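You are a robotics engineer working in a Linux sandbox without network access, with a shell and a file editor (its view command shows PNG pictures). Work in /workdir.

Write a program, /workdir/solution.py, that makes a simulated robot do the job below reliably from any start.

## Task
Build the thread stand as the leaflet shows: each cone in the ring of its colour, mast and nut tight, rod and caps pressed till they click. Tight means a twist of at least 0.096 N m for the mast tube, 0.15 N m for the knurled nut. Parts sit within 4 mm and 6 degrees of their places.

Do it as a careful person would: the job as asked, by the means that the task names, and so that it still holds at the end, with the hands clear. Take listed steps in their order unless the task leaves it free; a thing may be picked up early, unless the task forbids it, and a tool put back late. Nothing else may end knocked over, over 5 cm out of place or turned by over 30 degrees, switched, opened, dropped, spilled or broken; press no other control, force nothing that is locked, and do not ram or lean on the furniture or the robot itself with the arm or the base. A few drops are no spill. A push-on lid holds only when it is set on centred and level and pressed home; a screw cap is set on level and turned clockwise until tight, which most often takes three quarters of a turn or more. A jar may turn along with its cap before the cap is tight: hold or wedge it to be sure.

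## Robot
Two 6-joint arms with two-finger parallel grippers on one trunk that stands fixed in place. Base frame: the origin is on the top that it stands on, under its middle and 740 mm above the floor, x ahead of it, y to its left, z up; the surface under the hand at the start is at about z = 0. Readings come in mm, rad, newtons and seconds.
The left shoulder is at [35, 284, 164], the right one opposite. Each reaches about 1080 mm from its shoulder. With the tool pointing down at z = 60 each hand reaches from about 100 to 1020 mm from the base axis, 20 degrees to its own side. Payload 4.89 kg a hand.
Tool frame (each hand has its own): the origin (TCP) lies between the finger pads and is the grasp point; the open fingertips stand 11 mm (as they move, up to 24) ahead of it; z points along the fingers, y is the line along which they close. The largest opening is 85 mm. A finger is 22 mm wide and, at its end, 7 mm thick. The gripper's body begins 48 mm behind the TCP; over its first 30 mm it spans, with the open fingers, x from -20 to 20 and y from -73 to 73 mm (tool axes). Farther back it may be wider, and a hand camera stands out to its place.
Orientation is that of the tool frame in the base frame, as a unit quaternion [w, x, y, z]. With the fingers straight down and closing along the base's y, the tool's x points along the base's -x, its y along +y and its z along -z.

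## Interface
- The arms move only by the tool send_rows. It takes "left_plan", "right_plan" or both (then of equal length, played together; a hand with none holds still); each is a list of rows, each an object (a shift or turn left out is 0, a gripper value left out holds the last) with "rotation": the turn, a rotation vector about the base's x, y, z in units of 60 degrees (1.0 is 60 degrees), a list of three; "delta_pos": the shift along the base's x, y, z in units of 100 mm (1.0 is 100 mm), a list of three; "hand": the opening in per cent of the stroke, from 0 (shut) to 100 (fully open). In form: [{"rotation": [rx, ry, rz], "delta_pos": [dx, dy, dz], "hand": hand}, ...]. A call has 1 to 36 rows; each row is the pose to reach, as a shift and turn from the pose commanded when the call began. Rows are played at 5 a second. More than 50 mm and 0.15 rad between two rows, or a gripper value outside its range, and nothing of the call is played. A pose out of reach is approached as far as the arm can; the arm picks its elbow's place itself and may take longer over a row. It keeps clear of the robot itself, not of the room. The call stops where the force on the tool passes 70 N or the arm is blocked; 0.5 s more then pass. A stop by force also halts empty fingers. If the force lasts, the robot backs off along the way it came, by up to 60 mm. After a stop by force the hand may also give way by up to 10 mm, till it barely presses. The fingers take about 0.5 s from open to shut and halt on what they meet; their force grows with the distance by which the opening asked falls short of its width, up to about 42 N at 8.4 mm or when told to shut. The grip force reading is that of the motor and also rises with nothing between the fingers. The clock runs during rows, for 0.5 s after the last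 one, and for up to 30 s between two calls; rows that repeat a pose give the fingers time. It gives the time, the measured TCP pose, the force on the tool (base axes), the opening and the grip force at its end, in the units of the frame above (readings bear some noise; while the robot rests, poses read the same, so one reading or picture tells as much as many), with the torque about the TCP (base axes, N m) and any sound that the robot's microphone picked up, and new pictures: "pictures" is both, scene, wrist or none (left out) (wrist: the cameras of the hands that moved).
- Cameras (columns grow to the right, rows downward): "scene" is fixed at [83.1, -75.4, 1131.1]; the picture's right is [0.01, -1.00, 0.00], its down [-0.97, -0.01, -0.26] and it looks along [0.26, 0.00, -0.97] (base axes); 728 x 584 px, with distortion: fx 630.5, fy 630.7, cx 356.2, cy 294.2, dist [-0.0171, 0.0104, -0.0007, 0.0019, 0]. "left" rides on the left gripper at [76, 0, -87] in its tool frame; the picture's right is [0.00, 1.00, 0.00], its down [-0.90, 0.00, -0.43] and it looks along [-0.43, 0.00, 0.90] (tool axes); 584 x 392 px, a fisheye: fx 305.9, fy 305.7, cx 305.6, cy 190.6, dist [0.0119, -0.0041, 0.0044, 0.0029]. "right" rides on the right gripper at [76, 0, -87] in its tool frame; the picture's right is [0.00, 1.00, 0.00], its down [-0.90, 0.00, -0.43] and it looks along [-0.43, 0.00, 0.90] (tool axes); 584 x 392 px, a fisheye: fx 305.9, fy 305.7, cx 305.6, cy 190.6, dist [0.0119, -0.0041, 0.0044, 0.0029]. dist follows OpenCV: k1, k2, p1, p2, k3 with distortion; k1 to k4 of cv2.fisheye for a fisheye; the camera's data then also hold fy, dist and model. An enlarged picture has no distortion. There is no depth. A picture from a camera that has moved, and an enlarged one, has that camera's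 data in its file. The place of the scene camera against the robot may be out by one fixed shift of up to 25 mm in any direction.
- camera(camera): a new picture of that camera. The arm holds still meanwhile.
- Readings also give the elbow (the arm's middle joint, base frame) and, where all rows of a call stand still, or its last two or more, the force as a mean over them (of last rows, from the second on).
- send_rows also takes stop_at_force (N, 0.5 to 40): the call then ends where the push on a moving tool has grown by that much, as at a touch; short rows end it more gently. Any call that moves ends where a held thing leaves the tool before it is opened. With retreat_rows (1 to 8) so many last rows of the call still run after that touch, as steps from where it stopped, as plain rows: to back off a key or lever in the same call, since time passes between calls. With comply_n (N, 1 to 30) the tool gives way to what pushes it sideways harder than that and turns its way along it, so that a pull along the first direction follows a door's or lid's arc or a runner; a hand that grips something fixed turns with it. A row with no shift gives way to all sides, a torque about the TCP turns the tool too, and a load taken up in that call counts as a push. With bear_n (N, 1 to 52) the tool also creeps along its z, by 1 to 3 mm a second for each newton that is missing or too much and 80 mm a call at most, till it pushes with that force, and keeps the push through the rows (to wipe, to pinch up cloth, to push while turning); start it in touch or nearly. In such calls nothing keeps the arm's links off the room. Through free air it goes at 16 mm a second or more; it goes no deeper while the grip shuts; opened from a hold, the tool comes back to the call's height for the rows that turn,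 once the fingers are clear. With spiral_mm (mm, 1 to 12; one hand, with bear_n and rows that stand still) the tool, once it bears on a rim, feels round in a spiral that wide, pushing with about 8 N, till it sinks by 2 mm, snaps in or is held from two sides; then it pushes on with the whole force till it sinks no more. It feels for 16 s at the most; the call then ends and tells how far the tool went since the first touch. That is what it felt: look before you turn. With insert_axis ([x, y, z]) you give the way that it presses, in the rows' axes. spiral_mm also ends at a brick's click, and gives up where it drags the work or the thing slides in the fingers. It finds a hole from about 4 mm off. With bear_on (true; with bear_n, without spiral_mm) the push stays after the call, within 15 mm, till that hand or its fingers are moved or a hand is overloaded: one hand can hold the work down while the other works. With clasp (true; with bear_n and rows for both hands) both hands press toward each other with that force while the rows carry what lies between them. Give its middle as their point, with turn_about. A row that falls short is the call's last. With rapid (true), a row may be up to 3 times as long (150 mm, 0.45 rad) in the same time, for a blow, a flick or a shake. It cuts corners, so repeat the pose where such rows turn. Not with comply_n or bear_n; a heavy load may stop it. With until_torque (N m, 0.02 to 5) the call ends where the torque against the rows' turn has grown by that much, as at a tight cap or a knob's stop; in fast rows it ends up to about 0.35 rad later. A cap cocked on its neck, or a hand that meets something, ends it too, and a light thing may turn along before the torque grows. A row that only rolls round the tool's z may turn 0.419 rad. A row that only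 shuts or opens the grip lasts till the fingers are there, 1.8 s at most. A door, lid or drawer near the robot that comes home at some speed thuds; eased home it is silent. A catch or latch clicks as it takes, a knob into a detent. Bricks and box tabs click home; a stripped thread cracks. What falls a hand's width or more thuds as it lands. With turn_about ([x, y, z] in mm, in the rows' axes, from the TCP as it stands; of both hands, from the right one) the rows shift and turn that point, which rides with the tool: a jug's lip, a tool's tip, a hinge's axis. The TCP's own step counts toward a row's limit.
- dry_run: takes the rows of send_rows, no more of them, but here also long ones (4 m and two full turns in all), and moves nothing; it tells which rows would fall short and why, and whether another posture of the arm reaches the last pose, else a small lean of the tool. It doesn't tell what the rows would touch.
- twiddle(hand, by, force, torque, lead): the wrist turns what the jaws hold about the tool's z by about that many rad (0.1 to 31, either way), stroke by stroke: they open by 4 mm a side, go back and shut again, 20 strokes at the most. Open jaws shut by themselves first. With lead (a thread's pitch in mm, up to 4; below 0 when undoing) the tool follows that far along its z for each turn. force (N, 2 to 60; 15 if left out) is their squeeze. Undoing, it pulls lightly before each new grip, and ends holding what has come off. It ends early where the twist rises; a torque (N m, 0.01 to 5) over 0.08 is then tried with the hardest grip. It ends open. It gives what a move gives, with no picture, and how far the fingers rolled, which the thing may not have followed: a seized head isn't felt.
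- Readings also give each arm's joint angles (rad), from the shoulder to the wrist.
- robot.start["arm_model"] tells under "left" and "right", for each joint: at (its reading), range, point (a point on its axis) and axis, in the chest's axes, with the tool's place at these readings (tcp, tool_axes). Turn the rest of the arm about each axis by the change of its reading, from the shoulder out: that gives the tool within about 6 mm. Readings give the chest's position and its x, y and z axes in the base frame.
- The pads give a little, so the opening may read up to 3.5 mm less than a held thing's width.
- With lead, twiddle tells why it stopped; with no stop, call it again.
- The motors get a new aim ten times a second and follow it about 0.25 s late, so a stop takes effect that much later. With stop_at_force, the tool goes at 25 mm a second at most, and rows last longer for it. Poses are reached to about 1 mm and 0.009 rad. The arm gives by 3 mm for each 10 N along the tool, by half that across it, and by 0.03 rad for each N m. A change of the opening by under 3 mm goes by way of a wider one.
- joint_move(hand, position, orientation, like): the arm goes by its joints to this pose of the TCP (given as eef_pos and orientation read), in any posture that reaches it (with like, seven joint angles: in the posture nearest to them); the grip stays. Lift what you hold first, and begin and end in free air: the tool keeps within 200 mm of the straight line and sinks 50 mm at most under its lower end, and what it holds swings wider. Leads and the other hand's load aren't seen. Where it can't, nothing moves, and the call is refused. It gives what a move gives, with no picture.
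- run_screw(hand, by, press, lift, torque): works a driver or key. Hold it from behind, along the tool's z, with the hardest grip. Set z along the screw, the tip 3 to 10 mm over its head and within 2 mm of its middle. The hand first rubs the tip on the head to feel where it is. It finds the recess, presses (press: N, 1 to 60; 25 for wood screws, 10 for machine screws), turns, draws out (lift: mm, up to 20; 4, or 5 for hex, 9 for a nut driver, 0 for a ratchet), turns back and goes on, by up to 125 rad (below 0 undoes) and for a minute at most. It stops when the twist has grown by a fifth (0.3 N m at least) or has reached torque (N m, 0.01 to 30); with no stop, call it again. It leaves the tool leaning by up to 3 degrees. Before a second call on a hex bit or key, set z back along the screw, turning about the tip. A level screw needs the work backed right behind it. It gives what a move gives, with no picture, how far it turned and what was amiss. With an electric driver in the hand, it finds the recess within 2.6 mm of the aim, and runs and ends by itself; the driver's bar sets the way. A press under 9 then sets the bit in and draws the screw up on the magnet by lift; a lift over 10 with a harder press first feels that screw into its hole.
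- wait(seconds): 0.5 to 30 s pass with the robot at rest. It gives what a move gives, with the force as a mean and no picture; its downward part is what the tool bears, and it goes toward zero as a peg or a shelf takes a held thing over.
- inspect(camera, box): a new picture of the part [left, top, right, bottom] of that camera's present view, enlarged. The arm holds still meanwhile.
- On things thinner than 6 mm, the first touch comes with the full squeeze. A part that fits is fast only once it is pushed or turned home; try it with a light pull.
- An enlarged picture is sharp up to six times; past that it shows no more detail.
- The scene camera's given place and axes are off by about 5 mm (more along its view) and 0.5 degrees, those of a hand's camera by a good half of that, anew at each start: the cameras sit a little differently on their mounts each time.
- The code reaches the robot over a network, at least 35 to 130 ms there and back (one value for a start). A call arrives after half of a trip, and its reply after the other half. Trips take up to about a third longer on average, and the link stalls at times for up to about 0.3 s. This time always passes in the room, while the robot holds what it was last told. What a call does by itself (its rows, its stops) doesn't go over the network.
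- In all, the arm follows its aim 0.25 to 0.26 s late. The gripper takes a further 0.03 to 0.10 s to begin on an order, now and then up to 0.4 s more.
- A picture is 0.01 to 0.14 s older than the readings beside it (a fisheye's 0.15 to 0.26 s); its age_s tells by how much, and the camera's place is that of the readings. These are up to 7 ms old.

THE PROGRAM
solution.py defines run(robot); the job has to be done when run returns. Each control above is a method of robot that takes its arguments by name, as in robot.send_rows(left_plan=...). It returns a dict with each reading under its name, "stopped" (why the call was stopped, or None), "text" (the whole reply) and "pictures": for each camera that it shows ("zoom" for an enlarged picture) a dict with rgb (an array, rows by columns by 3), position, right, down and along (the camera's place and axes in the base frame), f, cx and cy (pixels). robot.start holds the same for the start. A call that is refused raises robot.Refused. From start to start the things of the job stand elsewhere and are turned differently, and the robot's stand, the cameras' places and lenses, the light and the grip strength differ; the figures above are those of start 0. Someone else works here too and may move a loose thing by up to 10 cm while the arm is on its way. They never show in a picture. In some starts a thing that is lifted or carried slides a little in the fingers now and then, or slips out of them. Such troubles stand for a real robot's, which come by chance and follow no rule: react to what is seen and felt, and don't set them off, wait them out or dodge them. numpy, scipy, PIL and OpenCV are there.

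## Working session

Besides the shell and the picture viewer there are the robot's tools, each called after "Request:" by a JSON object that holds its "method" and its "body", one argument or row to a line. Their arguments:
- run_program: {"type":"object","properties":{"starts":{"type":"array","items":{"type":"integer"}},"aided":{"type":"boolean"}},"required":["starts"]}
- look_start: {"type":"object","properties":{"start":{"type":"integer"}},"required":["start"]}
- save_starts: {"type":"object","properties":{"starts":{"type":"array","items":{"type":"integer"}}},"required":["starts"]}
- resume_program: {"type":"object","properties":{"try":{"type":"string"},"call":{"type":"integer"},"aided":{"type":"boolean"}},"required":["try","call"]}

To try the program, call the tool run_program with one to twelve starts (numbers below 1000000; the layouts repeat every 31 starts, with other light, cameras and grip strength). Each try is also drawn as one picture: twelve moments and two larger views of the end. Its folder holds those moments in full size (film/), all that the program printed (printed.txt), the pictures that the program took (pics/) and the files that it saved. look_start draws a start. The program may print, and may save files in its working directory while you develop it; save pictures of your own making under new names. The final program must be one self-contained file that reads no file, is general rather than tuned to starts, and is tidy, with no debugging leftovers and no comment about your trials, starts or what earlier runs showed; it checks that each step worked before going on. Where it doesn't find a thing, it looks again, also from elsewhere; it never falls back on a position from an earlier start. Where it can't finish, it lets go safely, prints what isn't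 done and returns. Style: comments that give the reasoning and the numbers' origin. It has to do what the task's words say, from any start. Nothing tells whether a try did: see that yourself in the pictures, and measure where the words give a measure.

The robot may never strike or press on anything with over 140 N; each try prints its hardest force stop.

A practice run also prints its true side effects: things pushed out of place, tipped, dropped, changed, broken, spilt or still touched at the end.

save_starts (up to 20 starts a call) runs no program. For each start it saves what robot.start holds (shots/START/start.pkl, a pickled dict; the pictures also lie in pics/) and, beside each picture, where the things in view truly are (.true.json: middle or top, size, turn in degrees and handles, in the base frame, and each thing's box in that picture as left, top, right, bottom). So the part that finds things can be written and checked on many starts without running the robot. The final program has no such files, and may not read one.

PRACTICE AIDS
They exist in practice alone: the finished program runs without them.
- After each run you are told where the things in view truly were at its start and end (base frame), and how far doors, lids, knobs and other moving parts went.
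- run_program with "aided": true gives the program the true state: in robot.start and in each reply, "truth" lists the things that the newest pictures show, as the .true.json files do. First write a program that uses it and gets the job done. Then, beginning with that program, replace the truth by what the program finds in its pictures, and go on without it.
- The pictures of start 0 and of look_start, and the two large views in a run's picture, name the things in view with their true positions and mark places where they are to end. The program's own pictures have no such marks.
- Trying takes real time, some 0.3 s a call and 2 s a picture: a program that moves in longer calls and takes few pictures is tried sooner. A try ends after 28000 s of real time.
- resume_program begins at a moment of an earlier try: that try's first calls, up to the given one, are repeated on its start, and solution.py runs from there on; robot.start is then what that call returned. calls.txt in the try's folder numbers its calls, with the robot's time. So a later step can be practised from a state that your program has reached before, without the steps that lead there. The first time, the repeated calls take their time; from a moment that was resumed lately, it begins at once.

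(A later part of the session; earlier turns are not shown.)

```bash
cd /workdir; ls -la dev dev/p runs; wc -l dev/p/*.py
```

```text
dev:
total 100
drwxr-xr-x 3 agent agent 4096 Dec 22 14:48 .
drwxr-xr-x 8 agent agent 4096 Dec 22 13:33 ..
-rw-r--r-- 1 agent agent 1376 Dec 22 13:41 cal.py
-rw-r--r-- 1 agent agent  176 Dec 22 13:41 cal0_left.npy
-rw-r--r-- 1 agent agent  176 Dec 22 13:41 cal0_right.npy
-rw-r--r-- 1 agent agent 1988 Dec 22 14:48 fake.py
-rw-r--r-- 1 agent agent 3792 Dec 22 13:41 meas.py
-rw-r--r-- 1 agent agent  782 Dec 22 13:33 mont.py
drwxr-xr-x 2 agent agent 4096 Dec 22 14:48 p
-rw-r--r-- 1 agent agent 1973 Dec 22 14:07 room.py
-rw-r--r-- 1 agent agent  828 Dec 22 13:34 stats.py
-rw-r--r-- 1 agent agent  415 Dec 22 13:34 stats2.py
-rw-r--r-- 1 agent agent 1285 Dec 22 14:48 survey_run.py
-rw-r--r-- 1 agent agent  373 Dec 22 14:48 t1.py
-rw-r--r-- 1 agent agent 1866 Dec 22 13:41 vx.py
-rw-r--r-- 1 agent agent 1364 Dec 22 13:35 x1.py
-rw-r--r-- 1 agent agent 1159 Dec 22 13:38 x2.py
-rw-r--r-- 1 agent agent 1168 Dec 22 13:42 x3.py
-rw-r--r-- 1 agent agent 1678 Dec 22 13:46 x4.py
-rw-r--r-- 1 agent agent 1258 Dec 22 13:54 x5.py
-rw-r--r-- 1 agent agent  814 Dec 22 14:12 x6.py
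-rw-r--r-- 1 agent agent 4966 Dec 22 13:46 xlib.py

dev/p:
total 52
drwxr-xr-x 2 agent agent 4096 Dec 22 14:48 .
drwxr-xr-x 3 agent agent 4096 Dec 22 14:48 ..
-rw-r--r-- 1 agent agent 2903 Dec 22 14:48 p0_head.py
-rw-r--r-- 1 agent agent 9207 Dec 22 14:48 p1_arm.py
-rw-r--r-- 1 agent agent 2748 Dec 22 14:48 p2_things.py
-rw-r--r-- 1 agent agent 2785 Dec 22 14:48 p3_view.py
-rw-r--r-- 1 agent agent 1299 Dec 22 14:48 p4_find.py
-rw-r--r-- 1 agent agent 7668 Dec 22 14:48 p5_hand.py
-rw-r--r-- 1 agent agent 7870 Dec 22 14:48 p6_cell.py

runs:
total 52
drwxr-xr-x 13 agent agent 4096 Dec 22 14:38 .
drwxr-xr-x  8 agent agent 4096 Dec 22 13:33 ..
drwxr-xr-x  4 agent agent 4096 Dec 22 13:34 003_start0
drwxr-xr-x  4 agent agent 4096 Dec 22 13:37 004_start0
drwxr-xr-x  4 agent agent 4096 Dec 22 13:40 005_start0
drwxr-xr-x  4 agent agent 4096 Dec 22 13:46 006_start0
drwxr-xr-x  4 agent agent 4096 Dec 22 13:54 007_start0
drwxr-xr-x  4 agent agent 4096 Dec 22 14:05 008_start0
drwxr-xr-x  3 agent agent 4096 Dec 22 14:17 009_start0
drwxr-xr-x  3 agent agent 4096 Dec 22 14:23 010_start0
drwxr-xr-x  3 agent agent 4096 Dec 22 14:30 011_start0
drwxr-xr-x  3 agent agent 4096 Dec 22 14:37 012_start0
drwxr-xr-x  3 agent agent 4096 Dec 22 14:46 013_start0
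   97 dev/p/p0_head.py
  185 dev/p/p1_arm.py
   59 dev/p/p2_things.py
   61 dev/p/p3_view.py
   22 dev/p/p4_find.py
  163 dev/p/p5_hand.py
  154 dev/p/p6_cell.py
  741 total
```

```bash
cd /workdir; cat dev/p/p0_head.py dev/p/p1_arm.py dev/p/p2_things.py
```

```text
"""Build the thread stand in the leaflet's order.

Mast, four pads, four holders, four cones, four caps, rod, guide, nut.

The hand cameras are calibrated on the rings of the base and then survey the
table. Each part is found again from close by, gripped, measured in the fingers
and fed onto its pin with a light touch; depth, clicks, twist and a last picture
tell whether it sits. Lengths are in mm and angles in rad, in the base frame
unless a comment says otherwise.
"""
import itertools

import cv2
import numpy as np
from scipy import ndimage
from scipy.optimize import least_squares
from scipy.spatial.transform import Rotation


class Trouble(Exception):
    """A step did not work; the caller may try again in another way."""


# --------------------------------------------------------------------- geometry

UP = np.array([0.0, 0.0, 1.0])
FINGERS_DOWN = np.diag([-1.0, 1.0, -1.0])


def norm(v):
    return np.sqrt(np.einsum('...i,...i', v, v))


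def unit(v):
    v = np.asarray(v, float)
    return v / np.maximum(norm(v), 1e-12)[..., None]


def rotation(vector):
    return Rotation.from_rotvec(vector).as_matrix()


def turn_of(matrix):
    return Rotation.from_matrix(matrix).as_rotvec()


def about(axis, angle):
    """Rotation(s) about x, y or z (axis 0, 1 or 2)."""
    return rotation(np.multiply.outer(angle, np.eye(3)[axis]))


def angle_between(a, b):
    return np.arctan2(norm(np.cross(a, b)), np.einsum('...i,...i', a, b))


def swing(a, b):
    """The shortest rotation that takes direction a to direction b."""
    axis = np.cross(a, b)
    if norm(axis) < 1e-9:
        axis = np.cross(a, np.eye(3)[np.argmin(np.abs(a))])
    return rotation(unit(axis) * angle_between(a, b))


def wrap(angle, period=2 * np.pi):
    return (angle + period / 2) % period - period / 2


def frame(position=(0, 0, 0), axes=np.eye(3)):
    """4 x 4 pose(s) from position(s) and axes."""
    position, axes = np.asarray(position, float), np.asarray(axes)
    pose = np.zeros(np.broadcast_shapes(position.shape[:-1], axes.shape[:-2]) + (4, 4))
    pose[..., :3, :3], pose[..., :3, 3], pose[..., 3, 3] = axes, position, 1
    return pose


def shifted(pose, shift):
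    return frame(pose[..., :3, 3] + shift, pose[..., :3, :3])


def carry(pose, points):
    """Points given in a pose's own frame, in the frame that the pose is given in."""
    return points @ np.swapaxes(pose[..., :3, :3], -1, -2) + pose[..., None, :3, 3]


def blend(a, b, fractions):
    """Poses on the straight way from a to b."""
    fractions = np.asarray(fractions, float)[:, None]
    turn = turn_of(b[:3, :3] @ a[:3, :3].T)
    return frame(a[:3, 3] + fractions * (b[:3, 3] - a[:3, 3]), rotation(fractions * turn) @ a[:3, :3])


def circle(count):
    """Unit vectors evenly round the z axis."""
    angles = np.arange(count) * 2 * np.pi / count
    return np.stack([np.cos(angles), np.sin(angles), 0 * angles], -1)


# ------------------------------------------------------------ arms and clearance

# Link lengths as robot.start["arm_model"] gives them. The right arm is the
# left one mirrored in y; "side" is +1 for the left and -1 for the right.
SHOULDER = np.array([60.0, 420.0, 164.0])
UPPER_ARM, FOREARM, WRIST_ASIDE, WRIST_OUT, WRIST_TO_TCP = 425.0, 392.0, 134.0, 100.0, 242.0
# The joints' ranges less a margin. The elbow is kept bent and the fifth joint
# within 70 degrees of its middle, away from the singular postures.
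JOINT_LOW = np.array([-2.85, -1.5, 0.35, -0.4, 0.35, -2.95])
JOINT_HIGH = np.array([2.85, 1.8, 2.82, 3.5, 2.8, 2.95])
PALM = 48.0  # the gripper's body begins this far behind the TCP
WIDEST = 85.0


def joints_for(side, poses):
    """Joint angles (elbow up) for tool poses, and which poses are within reach."""
    mirror = np.array([1.0, side, 1.0])
    axes = poses[:, :3, :3] * np.outer(mirror, mirror)
    wrist = poses[:, :3, 3] * mirror - WRIST_TO_TCP * axes[:, :, 2] - SHOULDER
    out = np.sqrt(np.maximum(norm(wrist[:, :2]) ** 2 - WRIST_ASIDE ** 2, 0))
    heading = wrap(np.arctan2(wrist[:, 1], wrist[:, 0]) + np.arctan2(WRIST_ASIDE, out))
    rest = about(2, -heading) @ axes @ FINGERS_DOWN
    pitch = np.arctan2(rest[:, 0, 2], rest[:, 2, 2])
    reach, height = out - WRIST_OUT * np.cos(pitch), wrist[:, 2] + WRIST_OUT * np.sin(pitch)
    bend = (reach ** 2 + height ** 2 - UPPER_ARM ** 2 - FOREARM ** 2) / (2 * UPPER_ARM * FOREARM)
    elbow = np.arccos(np.clip(bend, -1, 1))
    lift = np.arctan2(reach, height) - np.arctan2(FOREARM * np.sin(elbow),
                                                  UPPER_ARM + FOREARM * np.cos(elbow))
    joints = np.stack([-heading, lift, elbow, lift + elbow - pitch,
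                       np.arccos(np.clip(rest[:, 1, 2], -1, 1)),
                       np.arctan2(rest[:, 1, 0], rest[:, 1, 1])], -1)
    return joints, (out > 80) & ((joints > JOINT_LOW) & (joints < JOINT_HIGH)).all(1)


def arm_links(side, joints):
    """Tool poses for joint angles, and the links as {name: (end, end, radius)}."""
    heading, lift, elbow, wrist1, wrist2, wrist3 = joints.T
    mirror = np.array([1.0, side, 1.0])
    plane, pitch = about(2, -heading), about(1, lift + elbow - wrist1)
    axes = pitch @ about(0, wrist2 - np.pi / 2) @ about(2, wrist3) @ FINGERS_DOWN
    knee = UPPER_ARM * about(1, lift)[:, :, 2]
    cuff = knee + FOREARM * about(1, lift + elbow)[:, :, 2]
    wrist, along = cuff + WRIST_OUT * pitch[:, :, 0], axes[:, :, 2]

    def at(point, aside):
        return (np.einsum('nij,nj->ni', plane, point - [0, aside, 0]) + SHOULDER) * mirror

    # Housings and their radii were measured in pictures of the arms.
    links = {'shoulder': (at(0 * knee, 0), at(0 * knee, 155), 61),
             'upper arm': (at(0 * knee, 138), at(knee, 138), 52),
             'elbow': (at(knee, 150), at(knee, 20), 60),
             'forearm': (at(knee, 7), at(cuff, 7), 40),
             'wrist 1': (at(cuff, -13), at(cuff, WRIST_ASIDE), 41),
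             'wrist 2': (at(cuff - 20 * pitch[:, :, 0], WRIST_ASIDE), at(wrist, WRIST_ASIDE), 41),
             'wrist 3': (at(wrist - 20 * along, WRIST_ASIDE), at(wrist + 100 * along, WRIST_ASIDE), 41)}
    poses = frame(at(wrist + WRIST_TO_TCP * along, WRIST_ASIDE), plane @ axes * np.outer(mirror, mirror))
    return poses, links


def link_balls(links, names=None):
    """Centres (poses x balls x 3) and radii of balls that fill the named links."""
    centres, radii = [], []
    for name in names or links:
        a, b, radius = links[name]
        steps = np.linspace(0, 1, int(norm(b[0] - a[0]) / radius * 1.3) + 2)
        centres.append(a[:, None] + steps[:, None] * (b - a)[:, None])
        radii += [radius] * len(steps)
    return np.concatenate(centres, 1), np.array(radii, float)


def fingertip(opening):
    """How far the tips stand ahead of the TCP: 11 mm open, 24 shut, on a 57 mm link."""
    return np.sqrt(57.15 ** 2 - (opening / 2 - 5.3) ** 2) - 32.4


def hand_balls(opening):
    """Rows of x, y, z, radius (tool frame): balls that fill the gripper and its camera."""
    half, tip = opening / 2, fingertip(opening)
    finger = [(x, half + 3.5, tip - back, 3.5)
              for x in (-7.5, -2.5, 2.5, 7.5) for back in (3.5, 9, 14.5, 20, 27, 34)]
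    finger += [(x, half + y, tip, 0) for x in (-11, 11) for y in (0, 7)]
    finger += [(x, half + y, tip - back, radius) for x in (-4, 4)
               for y, back, radius in ((7, 22, 7), (8, 31, 8), (10, 41, 10))]
    knuckle, hinge = np.array([half + 23, tip - 53]), np.array([52 + half / 6, -64 - half / 1.9])
    inner, root = np.array([half + 8, tip - 46]), np.array([13, -70])
    for part in np.linspace(0, 1, 4):
        finger += [(x, *(knuckle + part * (hinge - knuckle)), 11) for x in (-9, 9)]
        finger += [(x, *(inner + part * (root - inner)), 9) for x in (-12, 12)]
    finger = np.array(finger, float)
    body = [(x, y, -PALM - 12, 12) for x in (-9, 0, 9) for y in (-12, 0, 12)]
    body += [(0, -22, -88, 27), (0, 22, -88, 27), (0, 0, -102, 39), (0, 0, -122, 39)]
    camera = [(81, 0, -98, 23), (62, 0, -110, 11), (47, 0, -118, 11)]
    return np.concatenate([finger, finger * [1, -1, 1, 1], body, camera])


class Solid:
    """An obstacle: a box or cylinder, or a capsule if rounded."""

    def __init__(self, pose, half, cylinder=False, rounding=0.0):
        self.pose, self.half = pose, np.array(half, float)
        self.cylinder, self.rounding = cylinder, rounding

    @classmethod
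    def box(cls, low, high):
        low, high = np.array(low, float), np.array(high, float)
        return cls(frame((low + high) / 2), (high - low) / 2)

    @classmethod
    def rod(cls, a, b, radius, rounded=False):
        a, b = np.array(a, float), np.array(b, float)
        rounding = radius if rounded else 0.0
        return cls(frame((a + b) / 2, swing(UP, unit(b - a))), (radius - rounding, norm(b - a) / 2),
                   True, rounding)

    def distance(self, points):
        local = np.abs((points - self.pose[:3, 3]) @ self.pose[:3, :3])
        if self.cylinder:
            local = np.stack([norm(local[..., :2]), local[..., 2]], -1)
        over = local - self.half
        return norm(np.maximum(over, 0)) + np.minimum(over.max(-1), 0) - self.rounding


def gap(centres, radii, solids, enough=40.0):
    """For each set of balls, the least distance to the solids (at most `enough`)."""
    least = np.full(len(centres), enough)
    middles = centres.mean(1)
    spans = (norm(centres - middles[:, None]) + radii).max(1)
    for solid in solids:
        near = np.flatnonzero(solid.distance(middles) - spans < least)
        if len(near):
            least[near] = np.minimum(least[near], (solid.distance(centres[near]) - radii).min(1))
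    return least


def link_gap(centres, radii, link):
    a, b, radius = link
    way, offset = (b - a)[:, None], centres - a[:, None]
    part = np.clip((offset * way).sum(-1) / (way * way).sum(-1), 0, 1)
    return (norm(offset - part[..., None] * way) - radii).min(1) - radius


def pedestal(side):
    x, y = SHOULDER[0], side * SHOULDER[1]
    return [Solid.rod((x, y, 0), (x, y, 45), 76), Solid.rod((x, y, 40), (x, y, 182), 62, rounded=True)]


def clearance(side, poses, opening, solids, load=None):
    """Free space round arm, hand and load (balls in the tool frame); -inf out of reach.

    The links are modelled more roughly than the hand, so 10 mm are held back for them.
    """
    joints, reachable = joints_for(side, poses)
    result = np.full(len(poses), -np.inf)
    if not reachable.any():
        return result
    links = arm_links(side, joints[reachable])[1]
    balls = hand_balls(opening) if load is None else np.concatenate([hand_balls(opening), load])
    hand = carry(poses[reachable], balls[:, :3]), balls[:, 3]
    wrist = link_balls(links, ('wrist 1', 'wrist 2', 'wrist 3'))
    gaps = [gap(*hand, solids), gap(*link_balls(links), solids, 50.0) - 10,
            gap(*hand, pedestal(side), 50.0) - 6, gap(*wrist, pedestal(side), 50.0) - 10]
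    gaps += [link_gap(*hand, links[name]) - 10 for name in ('shoulder', 'upper arm', 'forearm')]
    gaps += [link_gap(*wrist, links[name]) - 10 for name in ('shoulder', 'upper arm')]
    result[reachable] = np.min(gaps, 0)
    return result


def arm_balls(side, pose, opening):
    """Rows of x, y, z, radius for a whole arm, to tell what it hides from a camera."""
    centres, radii = link_balls(arm_links(side, joints_for(side, pose[None])[0])[1])
    hand = hand_balls(opening)
    column = [(SHOULDER[0], side * SHOULDER[1], z, radius) for z, radius in ((10, 74), (60, 64), (110, 62))]
    return np.concatenate([np.c_[centres[0], radii], np.c_[carry(pose, hand[:, :3]), hand[:, 3]], column])


def behind(balls, eye, points):
    """Which points are hidden from the eye by one of the balls."""
    offsets = balls[:, :3] - eye
    ahead = norm(offsets) > balls[:, 3] + 5  # leaves out the camera's own housing
    offsets, radii = offsets[ahead], balls[ahead, 3]
    depths = unit(points - eye) @ offsets.T
    crossed = norm(offsets) ** 2 - depths ** 2 < (radii + 0.8) ** 2
    return (crossed & (depths > 0) & (depths < norm(points - eye)[..., None])).any(-1)


# ------------------------------------------------------------------- the things
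# All sizes were measured in calibrated close-ups, to about 0.3 mm for the parts
# and 5 mm for the furniture.

TRAY_TOP = 8.0


class Bench:
    """The table with its trays, blocks, leaflet and walls, placed by the point between the trays."""

    TRAY_HALF, TRAY_ASIDE = 144.0, 290.0
    BLOCKS = {'mast': (100.0, -395.0), 'rod': (100.0, -325.0)}
    BLOCK_RADIUS, BLOCK_TOP = 20.0, 38.0

    def __init__(self, middle):
        self.middle = np.array([*middle, 0.0])

    @staticmethod
    def _fixed():
        """The table top and the camera pole between the arms."""
        return [Solid.box((-2000, -2000, -500), (2000, 2000, 0)), Solid.rod((-25, 0, 0), (-25, 0, 80), 58),
                Solid.box((-140, -35, 70), (62, 35, 116)), Solid.rod((-35, 0, 110), (-420, 0, 1150), 30)]

    @classmethod
    def unseen(cls):
        """While the bench is not found, the leaflet may stand anywhere along the back wall."""
        return cls._fixed() + [Solid.box((745, -2000, 0), (1200, 2000, 2000)),
                               Solid.box((600, -2000, 0), (1200, 2000, 265))]

    def _box(self, low, high):
        return Solid.box(self.middle + low, self.middle + high)

    def trays(self):
        return [self._box((-self.TRAY_HALF, y - self.TRAY_HALF, -50), (self.TRAY_HALF, y + self.TRAY_HALF, TRAY_TOP))
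                for y in (self.TRAY_ASIDE, -self.TRAY_ASIDE)]

    def block(self, name):
        return self.middle + [*self.BLOCKS[name], TRAY_TOP]

    def solids(self):
        blocks = [Solid.rod(self.block(name), self.block(name) + UP * (self.BLOCK_TOP - TRAY_TOP),
                            self.BLOCK_RADIUS + 1) for name in self.BLOCKS]
        leaflet = Solid(frame(self.middle + [252, 0, 125], about(1, 0.53)), (14, 216, 156))
        walls = [self._box((378, -2000, 0), (900, 2000, 2000)), self._box((-2000, -1200, 0), (900, -725, 2000)),
                 self._box((0, 690, 0), (900, 1500, 450)), self._box((230, -216, 0), (372, 216, 110))]
        return self._fixed() + self.trays() + blocks + [leaflet] + walls

    def level(self, points):
        """Height of the surface under the points."""
        local = np.abs(points[..., :2] - self.middle[:2])
        return TRAY_TOP * (np.abs(local - [0, self.TRAY_ASIDE]) < self.TRAY_HALF).all(-1)

    def holds(self, points, margin=0.0):
        """Whether points are over the open table: not beyond its edges, not under the leaflet."""
        x, y = np.moveaxis(points[..., :2] - self.middle[:2], -1, 0)
        on_table = (x > -420 + margin) & (x < 372 - margin) & (y > -720 + margin) & (y < 670 - margin)
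        return on_table & ((x < 168 - margin) | (np.abs(y) > 211 + margin))
```

```bash
cd /workdir; cat dev/p/p3_view.py dev/p/p4_find.py dev/p/p5_hand.py dev/p/p6_cell.py
```

```text
# --------------------------------------------------------------------- pictures

class View:
    """One picture of a hand camera, with the camera's place and what the arms hide."""

    def __init__(self, picture, correction, balls):
        self.rgb = np.asarray(picture['rgb'], np.uint8)
        self.size = np.array(self.rgb.shape[1::-1])
        self.focal = np.array([picture['f'], picture.get('fy', picture['f'])], float)
        self.centre = np.array([picture['cx'], picture['cy']], float)
        self.fisheye = list(picture['dist']) if picture.get('model') == 'fisheye' else None
        axes = np.array([picture['right'], picture['down'], picture['along']], float).T
        self.given = frame(picture['position'], rotation(turn_of(axes)))
        self.balls = balls
        self.correct(correction)

    def correct(self, correction):
        """Apply the mount's error: a shift and a turn in the camera's own axes."""
        pose = self.given @ frame(correction[:3], rotation(correction[3:]))
        self.eye, self.axes = pose[:3, 3], pose[:3, :3]

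    def _bend(self, angle):
        return np.polyval(self.fisheye[::-1] + [1], angle ** 2)

    def project(self, points):
        local = (np.asarray(points, float) - self.eye) @ self.axes
        if self.fisheye is None:
            return self.centre + self.focal * local[..., :2] / np.maximum(local[..., 2:], 1)
        angle = np.arctan2(norm(local[..., :2]), local[..., 2])
        return self.centre + self.focal * unit(local[..., :2]) * (angle * self._bend(angle))[..., None]

    def rays(self, pixels):
        flat = (np.asarray(pixels, float) - self.centre) / self.focal
        if self.fisheye is not None:
            angle = norm(flat)
            for _ in range(3):
                angle = norm(flat) / self._bend(angle)
            flat = unit(flat) * np.tan(angle)[..., None]
        return unit(np.concatenate([flat, np.ones_like(flat[..., :1])], -1)) @ self.axes.T

    def on_level(self, pixels, z):
        """Where the pixels' rays meet the level z."""
        rays = self.rays(pixels)
        return self.eye + rays * (z - self.eye[2]) / np.minimum(rays[..., 2:], -1e-3)

    def sees(self, points, border=3):
        pixels = self.project(points)
        inside = ((pixels > border) & (pixels < self.size - 1 - border)).all(-1)
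        inside[inside] = ~behind(self.balls, self.eye, points[inside])
        return inside

    def sample(self, pixels):
        """Colours between the pixels."""
        rows_columns = np.moveaxis(pixels[..., ::-1], -1, 0)
        return np.stack([ndimage.map_coordinates(self.rgb[..., k], rows_columns, np.float32, 1, 'nearest')
                         for k in range(3)], -1)

    def colours(self, points):
        return self.sample(self.project(points))


# --------------------------------------------------------------- finding things

def find_bench(views):
    """Place the bench by its two grey trays, which are far less red than the wood round them."""
    cell = 3.0
    xs, ys = np.arange(60, 680, cell), np.arange(-900, 900, cell)
    grid = np.stack(np.broadcast_arrays(xs[:, None], ys, TRAY_TOP), -1)
    local = np.stack(np.broadcast_arrays(np.arange(-58, 59)[:, None], np.arange(-155, 156)), -1) * cell
    outside = (np.abs(np.abs(local) - [0, Bench.TRAY_ASIDE]) - (Bench.TRAY_HALF - 4)).max(-1)  # a 4 mm wooden rim
    pattern = (np.clip(outside / cell, -1, 1) * (np.abs(outside) < 24)).astype(np.float32)
    pattern[pattern > 0] *= -pattern[pattern < 0].sum() / pattern[pattern > 0].sum()
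    score = 0
    for view in views:
        seen, colours = view.sees(grid), view.colours(grid)
        warmth = np.log((colours[..., 0] + 10) ** 2 / (colours[..., 2] + 10))
        middle = np.percentile(warmth[seen], (8, 70)).mean()
        sides = (np.clip((warmth - middle) / 0.2, -1, 1) * seen).astype(np.float32)
        score = score + cv2.matchTemplate(sides, pattern, cv2.TM_CCORR) / np.abs(pattern).sum()
    row, column = np.unravel_index(np.argmax(score), score.shape)
    return Bench((xs[row + 58], ys[column + 155])), score.max()


# ------------------------------------------------------------------ moving a hand

ROW_SHIFT, ROW_TURN = 48.0, 0.145  # just under the limits of one row


class Hand:
    """One arm: its readings, the pose last commanded, its camera and what it holds."""

    def __init__(self, robot, readings, name):
        self.robot, self.readings, self.name = robot, readings, name
        self.side = 1 if name == 'left' else -1
        self.other = None
        self.aim = self.pose
        self.correction = np.zeros(6)
        self.lens = robot.start['pictures'][name]
        self.mount = np.linalg.inv(self.pose) @ View(self.lens, self.correction, None).given
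        self.held = None  # the part in the fingers
        self.hold = None  # its pose in the tool frame
        self.heard = ''

    @property
    def pose(self):
        w, x, y, z = self.readings[self.name + '_orientation']
        return frame(self.readings[self.name + '_eef_pos'], Rotation.from_quat([x, y, z, w]).as_matrix())

    @property
    def joints(self):
        return np.delete(self.readings[self.name + '_joint angles'], 2)  # the third reading is a dummy

    @property
    def opening(self):
        return float(np.clip(self.readings[self.name + '_grip_width'], 0, WIDEST))

    @property
    def force(self):
        return np.array(self.readings[self.name + '_ft_force'], float)

    @property
    def load(self):
        if self.held is None:
            return None
        balls = self.held.kind.balls
        return np.c_[carry(self.hold, balls[:, :3]), balls[:, 3]]

    def solids(self):
        """This arm as an obstacle for the other one."""
        links = arm_links(self.side, self.joints[None])[1]
        grip, camera = carry(self.pose, np.array([[0, 0, -45.0], [40, 0, -90]]))
        return ([Solid.rod(a[0], b[0], radius + 10, rounded=True) for a, b, radius in links.values()]
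                + [Solid.rod(grip, camera, 85, rounded=True)] + pedestal(self.side))

    def _note(self, reply):
        self.readings.update({key: value for key, value in reply.items() if key.startswith(('left_', 'right_'))})
        self.heard += str(reply.get('heard') or '')
        return reply['stopped']

    def _rows(self, poses):
        turns = turn_of(poses[:, :3, :3] @ self.aim[:3, :3].T) / (np.pi / 3)
        shifts = (poses[:, :3, 3] - self.aim[:3, 3]) / 100
        return [{'rotation': turn.tolist(), 'delta_pos': shift.tolist()} for turn, shift in zip(turns, shifts)]

    def play(self, poses, opening=None, settle=0, **options):
        """Play one row for each pose, then `settle` rows at rest. Returns why it stopped, or None."""
        poses = np.concatenate([poses] + [poses[-1:]] * settle)
        while len(poses):
            rows = self._rows(poses[:36])
            # A call ends before its rotation vectors come near half a turn or drift apart.
            turns = np.array([[0, 0, 0]] + [row['rotation'] for row in rows]) * np.pi / 3
            unfit = (norm(turns[1:]) > 2.9) | (norm(np.diff(turns, axis=0)) > 0.1499)
            rows = rows[:max(1, np.argmax(unfit))] if unfit.any() else rows
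            if opening is not None:
                rows[0]['hand'] = float(np.clip(100 * opening / WIDEST, 0, 100))
            try:
                stopped = self._note(self.robot.send_rows(**{self.name + '_plan': rows}, **options))
            except self.robot.Refused as refusal:
                raise Trouble(f'a move was refused ({refusal})') from None
            if stopped:
                self._resume_from(poses[:len(rows)], stopped)
                return stopped
            self.aim, poses = poses[len(rows) - 1], poses[len(rows):]
        if settle and norm(self.force) < 3:
            # The arm sticks and slips by some 0.5 mm round its command, so one
            # reading only nudges the book-keeping of that command.
            far_off = norm(self.pose[:3, 3] - self.aim[:3, 3]) > 4
            self.aim = blend(self.aim, self.pose, [1.0 if far_off else 0.25])[0]
        return None

    def _resume_from(self, poses, stopped):
        """After a stop the command lies on the rows' line or at the measured pose, as the reply says."""
        if "row's line" not in stopped:
            self.aim = self.pose
            return
        corners = np.concatenate([self.aim[None], poses])
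        line = np.concatenate([blend(a, b, np.linspace(0, 1, 25)) for a, b in zip(corners, corners[1:])])
        self.aim = line[np.argmin(norm(line[:, :3, 3] - self.pose[:3, 3]))]

    def line(self, goal, step=ROW_SHIFT, **options):
        """Go straight to a pose in rows of at most `step`."""
        count = max(1, norm(goal[:3, 3] - self.aim[:3, 3]) / step,
                    norm(turn_of(goal[:3, :3] @ self.aim[:3, :3].T)) / ROW_TURN)
        return self.play(blend(self.aim, goal, np.linspace(0, 1, int(np.ceil(count)) + 1)[1:]), **options)

    def shift(self, shift, **options):
        return self.line(shifted(self.aim, shift), **options)

    def set_opening(self, opening):
        return self.play(self.aim[None], opening=opening)

    def twiddle(self, **options):
        try:
            reply = self.robot.twiddle(hand=self.name, **options)
        except self.robot.Refused as refusal:
            raise Trouble(f'turning was refused ({refusal})') from None
        self._note(reply)
        self.aim = self.pose
        return reply

    def view_from(self, pose):
        """The camera's geometry with the tool at a pose."""
        view = View(self.lens, self.correction, None)
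        view.given = pose @ self.mount
        view.correct(self.correction)
        return view

    def picture(self, points=None):
        """A new picture: whole, or enlarged to just hold the points."""
        if points is None:
            picture = self.robot.camera(camera=self.name)['pictures'][self.name]
        else:
            view = self.view_from(self.pose)
            pixels = view.project(points)
            low = np.clip(pixels.min(0), 0, view.size - 40)
            high = np.clip(pixels.max(0), low + 40, view.size)
            box = [int(edge) for edge in (*low, *high)]
            picture = self.robot.inspect(camera=self.name, box=box)['pictures']['zoom']
        balls = np.concatenate([arm_balls(hand.side, hand.pose, hand.opening) for hand in (self, self.other)])
        return View(picture, self.correction, balls)

    def pose_in(self, view):
        """The tool's pose when the picture was taken; the camera's data have more digits than the readings."""
        return view.given @ np.linalg.inv(self.mount)


def joint_path(side, corners):
    """Closely spaced tool poses through the corner poses, each leg straight in the joints."""
    joints, reachable = joints_for(side, np.array(corners))
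    if not reachable[1:].all():
        return None
    legs = [np.linspace(a, b, int(np.abs(b - a).max() / 0.012) + 2)[1:] for a, b in zip(joints, joints[1:])]
    return arm_links(side, np.concatenate([joints[:1]] + legs))[0]


def as_rows(path, step):
    """Thin a closely spaced path out to rows, with shorter ones at its two ends."""
    shifts = norm(np.diff(path[:, :3, 3], axis=0)) / step
    turns = norm(turn_of(path[1:, :3, :3] @ np.swapaxes(path[:-1, :3, :3], 1, 2))) / (0.9 * ROW_TURN)
    length = np.r_[0, np.cumsum(np.maximum(shifts, turns) + 1e-9)]
    weights = np.r_[0.5, np.ones(max(0, int(np.ceil(length[-1] - 1.3)))), 0.6, 0.2]
    places = np.interp(np.cumsum(weights) / weights.sum() * length[-1], length, np.arange(len(path)))
    starts = np.minimum(places.astype(int), len(path) - 2)
    return np.array([blend(path[i], path[i + 1], [place - i])[0] for i, place in zip(starts, places)])


# ------------------------------------------------------- both arms in their room

OVER_ALL = 125.0  # hands travel above this, clear of the tallest loose part (a cone on a tray)


def ball_outline(middle, radius):
    """Points all round a ball, to frame it in a picture."""
    ring = circle(12)
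    return middle + radius * np.concatenate([ring, ring[:, [0, 2, 1]], ring[:, [2, 0, 1]]])


class Cell:
    """Moves the hands about the room without touching anything, and points their cameras."""

    def __init__(self, robot):
        readings = dict(robot.start)
        self.left, self.right = self.hands = [Hand(robot, readings, name) for name in ('left', 'right')]
        self.left.other, self.right.other = self.right, self.left
        self.bench = None
        self.base = None
        self.parts = []
        self.parks = {}

    def solids(self, without=None):
        """All known obstacles but the arms."""
        solids = self.bench.solids() if self.bench else Bench.unseen()
        if self.base:
            solids += self.base.solids()
        for part in self.parts:
            if part is not without and all(part is not hand.held for hand in self.hands):
                solids += part.solids()
        return solids

    def travel(self, hand, goal, opening=None, settle=0):
        """Go to a pose in free air: directly if that is clear, else over the top."""
        solids = self.solids() + hand.other.solids()
        widths = {hand.opening, hand.opening if opening is None else opening}
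        start, best = hand.aim, None

        def room(poses, more=()):
            return np.min([clearance(hand.side, poses, width, solids + list(more), hand.load)
                           for width in widths], 0)

        def raised(pose, height):
            return shifted(pose, UP * max(0.0, height - pose[2, 3]))

        def routes():
            yield [start, goal]
            heights = max(start[2, 3], goal[2, 3]) + np.array([0, 50, 110, 180, 260])
            for height in heights:
                yield [start, raised(start, height), raised(goal, height), goal]
            ends = joints_for(hand.side, np.array([start, goal]))[0]
            for lift, elbow in ((0.0, 1.6), (-0.3, 1.7), (-0.1, 1.2), (-0.6, 1.7), (0.3, 1.3)):
                folded = ends.copy()
                folded[:, 1:5] = lift, elbow, lift + elbow, np.pi / 2
                for rise in (0, 80):
                    yield [start, shifted(start, UP * rise), *arm_links(hand.side, folded)[0],
                           shifted(goal, UP * rise), goal]

        # Someone may have moved a part unseen, so the level of the loose parts counts as solid.
        # Rows cut corners a little: 22 mm are kept free, except close to a narrower end.
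        level = [Solid.box((-2000, -2000, -500), (2000, 2000, OVER_ALL - 22))]
        at_ends = room(np.array([start, goal]), level)
        for corners in routes():
            path = joint_path(hand.side, corners)
            if path is None:
                continue
            tested = path[1::2]
            wanted = np.full(len(tested), 22.0)
            for end, there in zip((start, goal), at_ends):
                away = norm(tested[:, :3, 3] - end[:3, 3]) + 60 * norm(turn_of(tested[:, :3, :3] @ end[:3, :3].T))
                wanted = np.minimum(wanted, max(there, -OVER_ALL) - 2 + 0.15 * away)
            lack = (wanted - room(tested, level)).max()
            if best is None or lack < best[0]:
                if lack <= 0 or room(tested).min() > min(6.0, room(np.array([start, goal])).min() - 1):
                    best = lack, path
            if lack <= 0:
                break
        if best is None:
            raise Trouble(f'no free way for the {hand.name} hand')
        stopped = hand.play(as_rows(best[1], 40.0 if hand.held else ROW_SHIFT), opening, settle)
        if stopped:
            raise Trouble(f'the {hand.name} hand was stopped on its way ({stopped})')

    def park_pose(self, hand):
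        """Folded up and swung as far outward as the walls allow."""
        if hand.name not in self.parks:
            joints = np.array([[-out, lift, 1.35 - lift, 1.35, np.pi / 2, 0.0]
                               for out in np.arange(1.0, -0.5, -0.1) for lift in (-0.25, -0.5)])
            poses = arm_links(hand.side, joints)[0]
            self.parks[hand.name] = poses[np.argmax(clearance(hand.side, poses, WIDEST, self.bench.solids()) > 30)]
        return self.parks[hand.name]

    def park(self, hand):
        if norm(hand.aim[:3, 3] - self.park_pose(hand)[:3, 3]) > 10:
            self.travel(hand, self.park_pose(hand))

    def effort(self, hand, poses):
        """About how many rows it takes the hand to get to each pose."""
        roll = np.abs(joints_for(hand.side, poses)[0] - hand.joints) @ [0.3, 0, 0, 0.3, 0.3, 1]
        return np.maximum(norm(poses[:, :3, 3] - hand.aim[:3, 3]) / ROW_SHIFT, roll / ROW_TURN)

    def viewpoints(self, hand, target, distance, slant, bearing=None, spread=25.0):
        """Tool poses from which the camera has a free sight of the target, the best first.

        The line of sight should be `slant` off the vertical, heading for `bearing` if one is given.
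        """
        grid = np.array(list(itertools.product(
            np.arange(24) * np.pi / 12, slant + np.array([0, -0.2, 0.2, 0.4, 0.6]), (0, -0.35, 0.35), (1, 1.3))))
        heading, lean, aside, farther = grid.T
        axes = about(2, heading) @ about(0, aside)
        sight = np.einsum('nij,nj->ni', axes, about(1, -lean) @ -UP)
        # The target is put 14 degrees above the picture's middle, where no finger
        # is in the way; that line is 0.2 rad off the tool's axis.
        axes = axes @ about(1, 0.2 - lean) @ FINGERS_DOWN
        eyes = target - sight * (distance * farther)[:, None]
        poses = frame(eyes - axes @ hand.mount[:3, 3], axes)
        cost = self.effort(hand, poses) + 40 * (farther - 1) + 10 * np.abs(aside)
        if bearing is None:
            cost += 80 * np.abs(angle_between(sight, -UP) - abs(slant))
        else:
            cost += 120 * angle_between(sight, about(2, bearing) @ about(1, -slant) @ -UP)
        level = Solid.box((-2000, -2000, -500), (2000, 2000, OVER_ALL - 22))
        things = self.solids()
        free = clearance(hand.side, poses, WIDEST, things + hand.other.solids() + [level], hand.load) > 22
        things = [solid for solid in things if solid.distance(target) > spread]
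        rim = target + spread * np.concatenate([circle(8), 0.4 * circle(4)])
        others = arm_balls(hand.other.side, hand.other.pose, hand.other.opening)
        order = [i for i in np.argsort(cost) if free[i]]
        best = np.inf
        for i in order:
            if cost[i] > best + 10:
                cost[i] += 200
                continue
            hidden = behind(np.concatenate([arm_balls(hand.side, poses[i], WIDEST), others]), eyes[i], rim)
            lines = rim + np.arange(8, 200, 8)[:, None, None] * unit(eyes[i] - rim)
            for solid in things:
                hidden |= (solid.distance(lines) < 0).any(0)
            cost[i] += 200 * hidden.mean()
            best = min(best, cost[i])
        return poses[sorted(order, key=lambda i: cost[i])]

    def look_at(self, hand, target, distance, slant, radius, bearing=None, spread=25.0):
        """Take the camera to a viewpoint and picture all within `radius` of the target (None: all it sees)."""
        target = np.array(target, float)
        for pose in self.viewpoints(hand, target, distance, slant, bearing, spread)[:4]:
            try:
                self.travel(hand, pose, None if hand.held else WIDEST, settle=2)
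            except Trouble:
                continue
            return hand.picture(None if radius is None else ball_outline(target, radius))
        raise Trouble(f'the {hand.name} camera finds no viewpoint')
```

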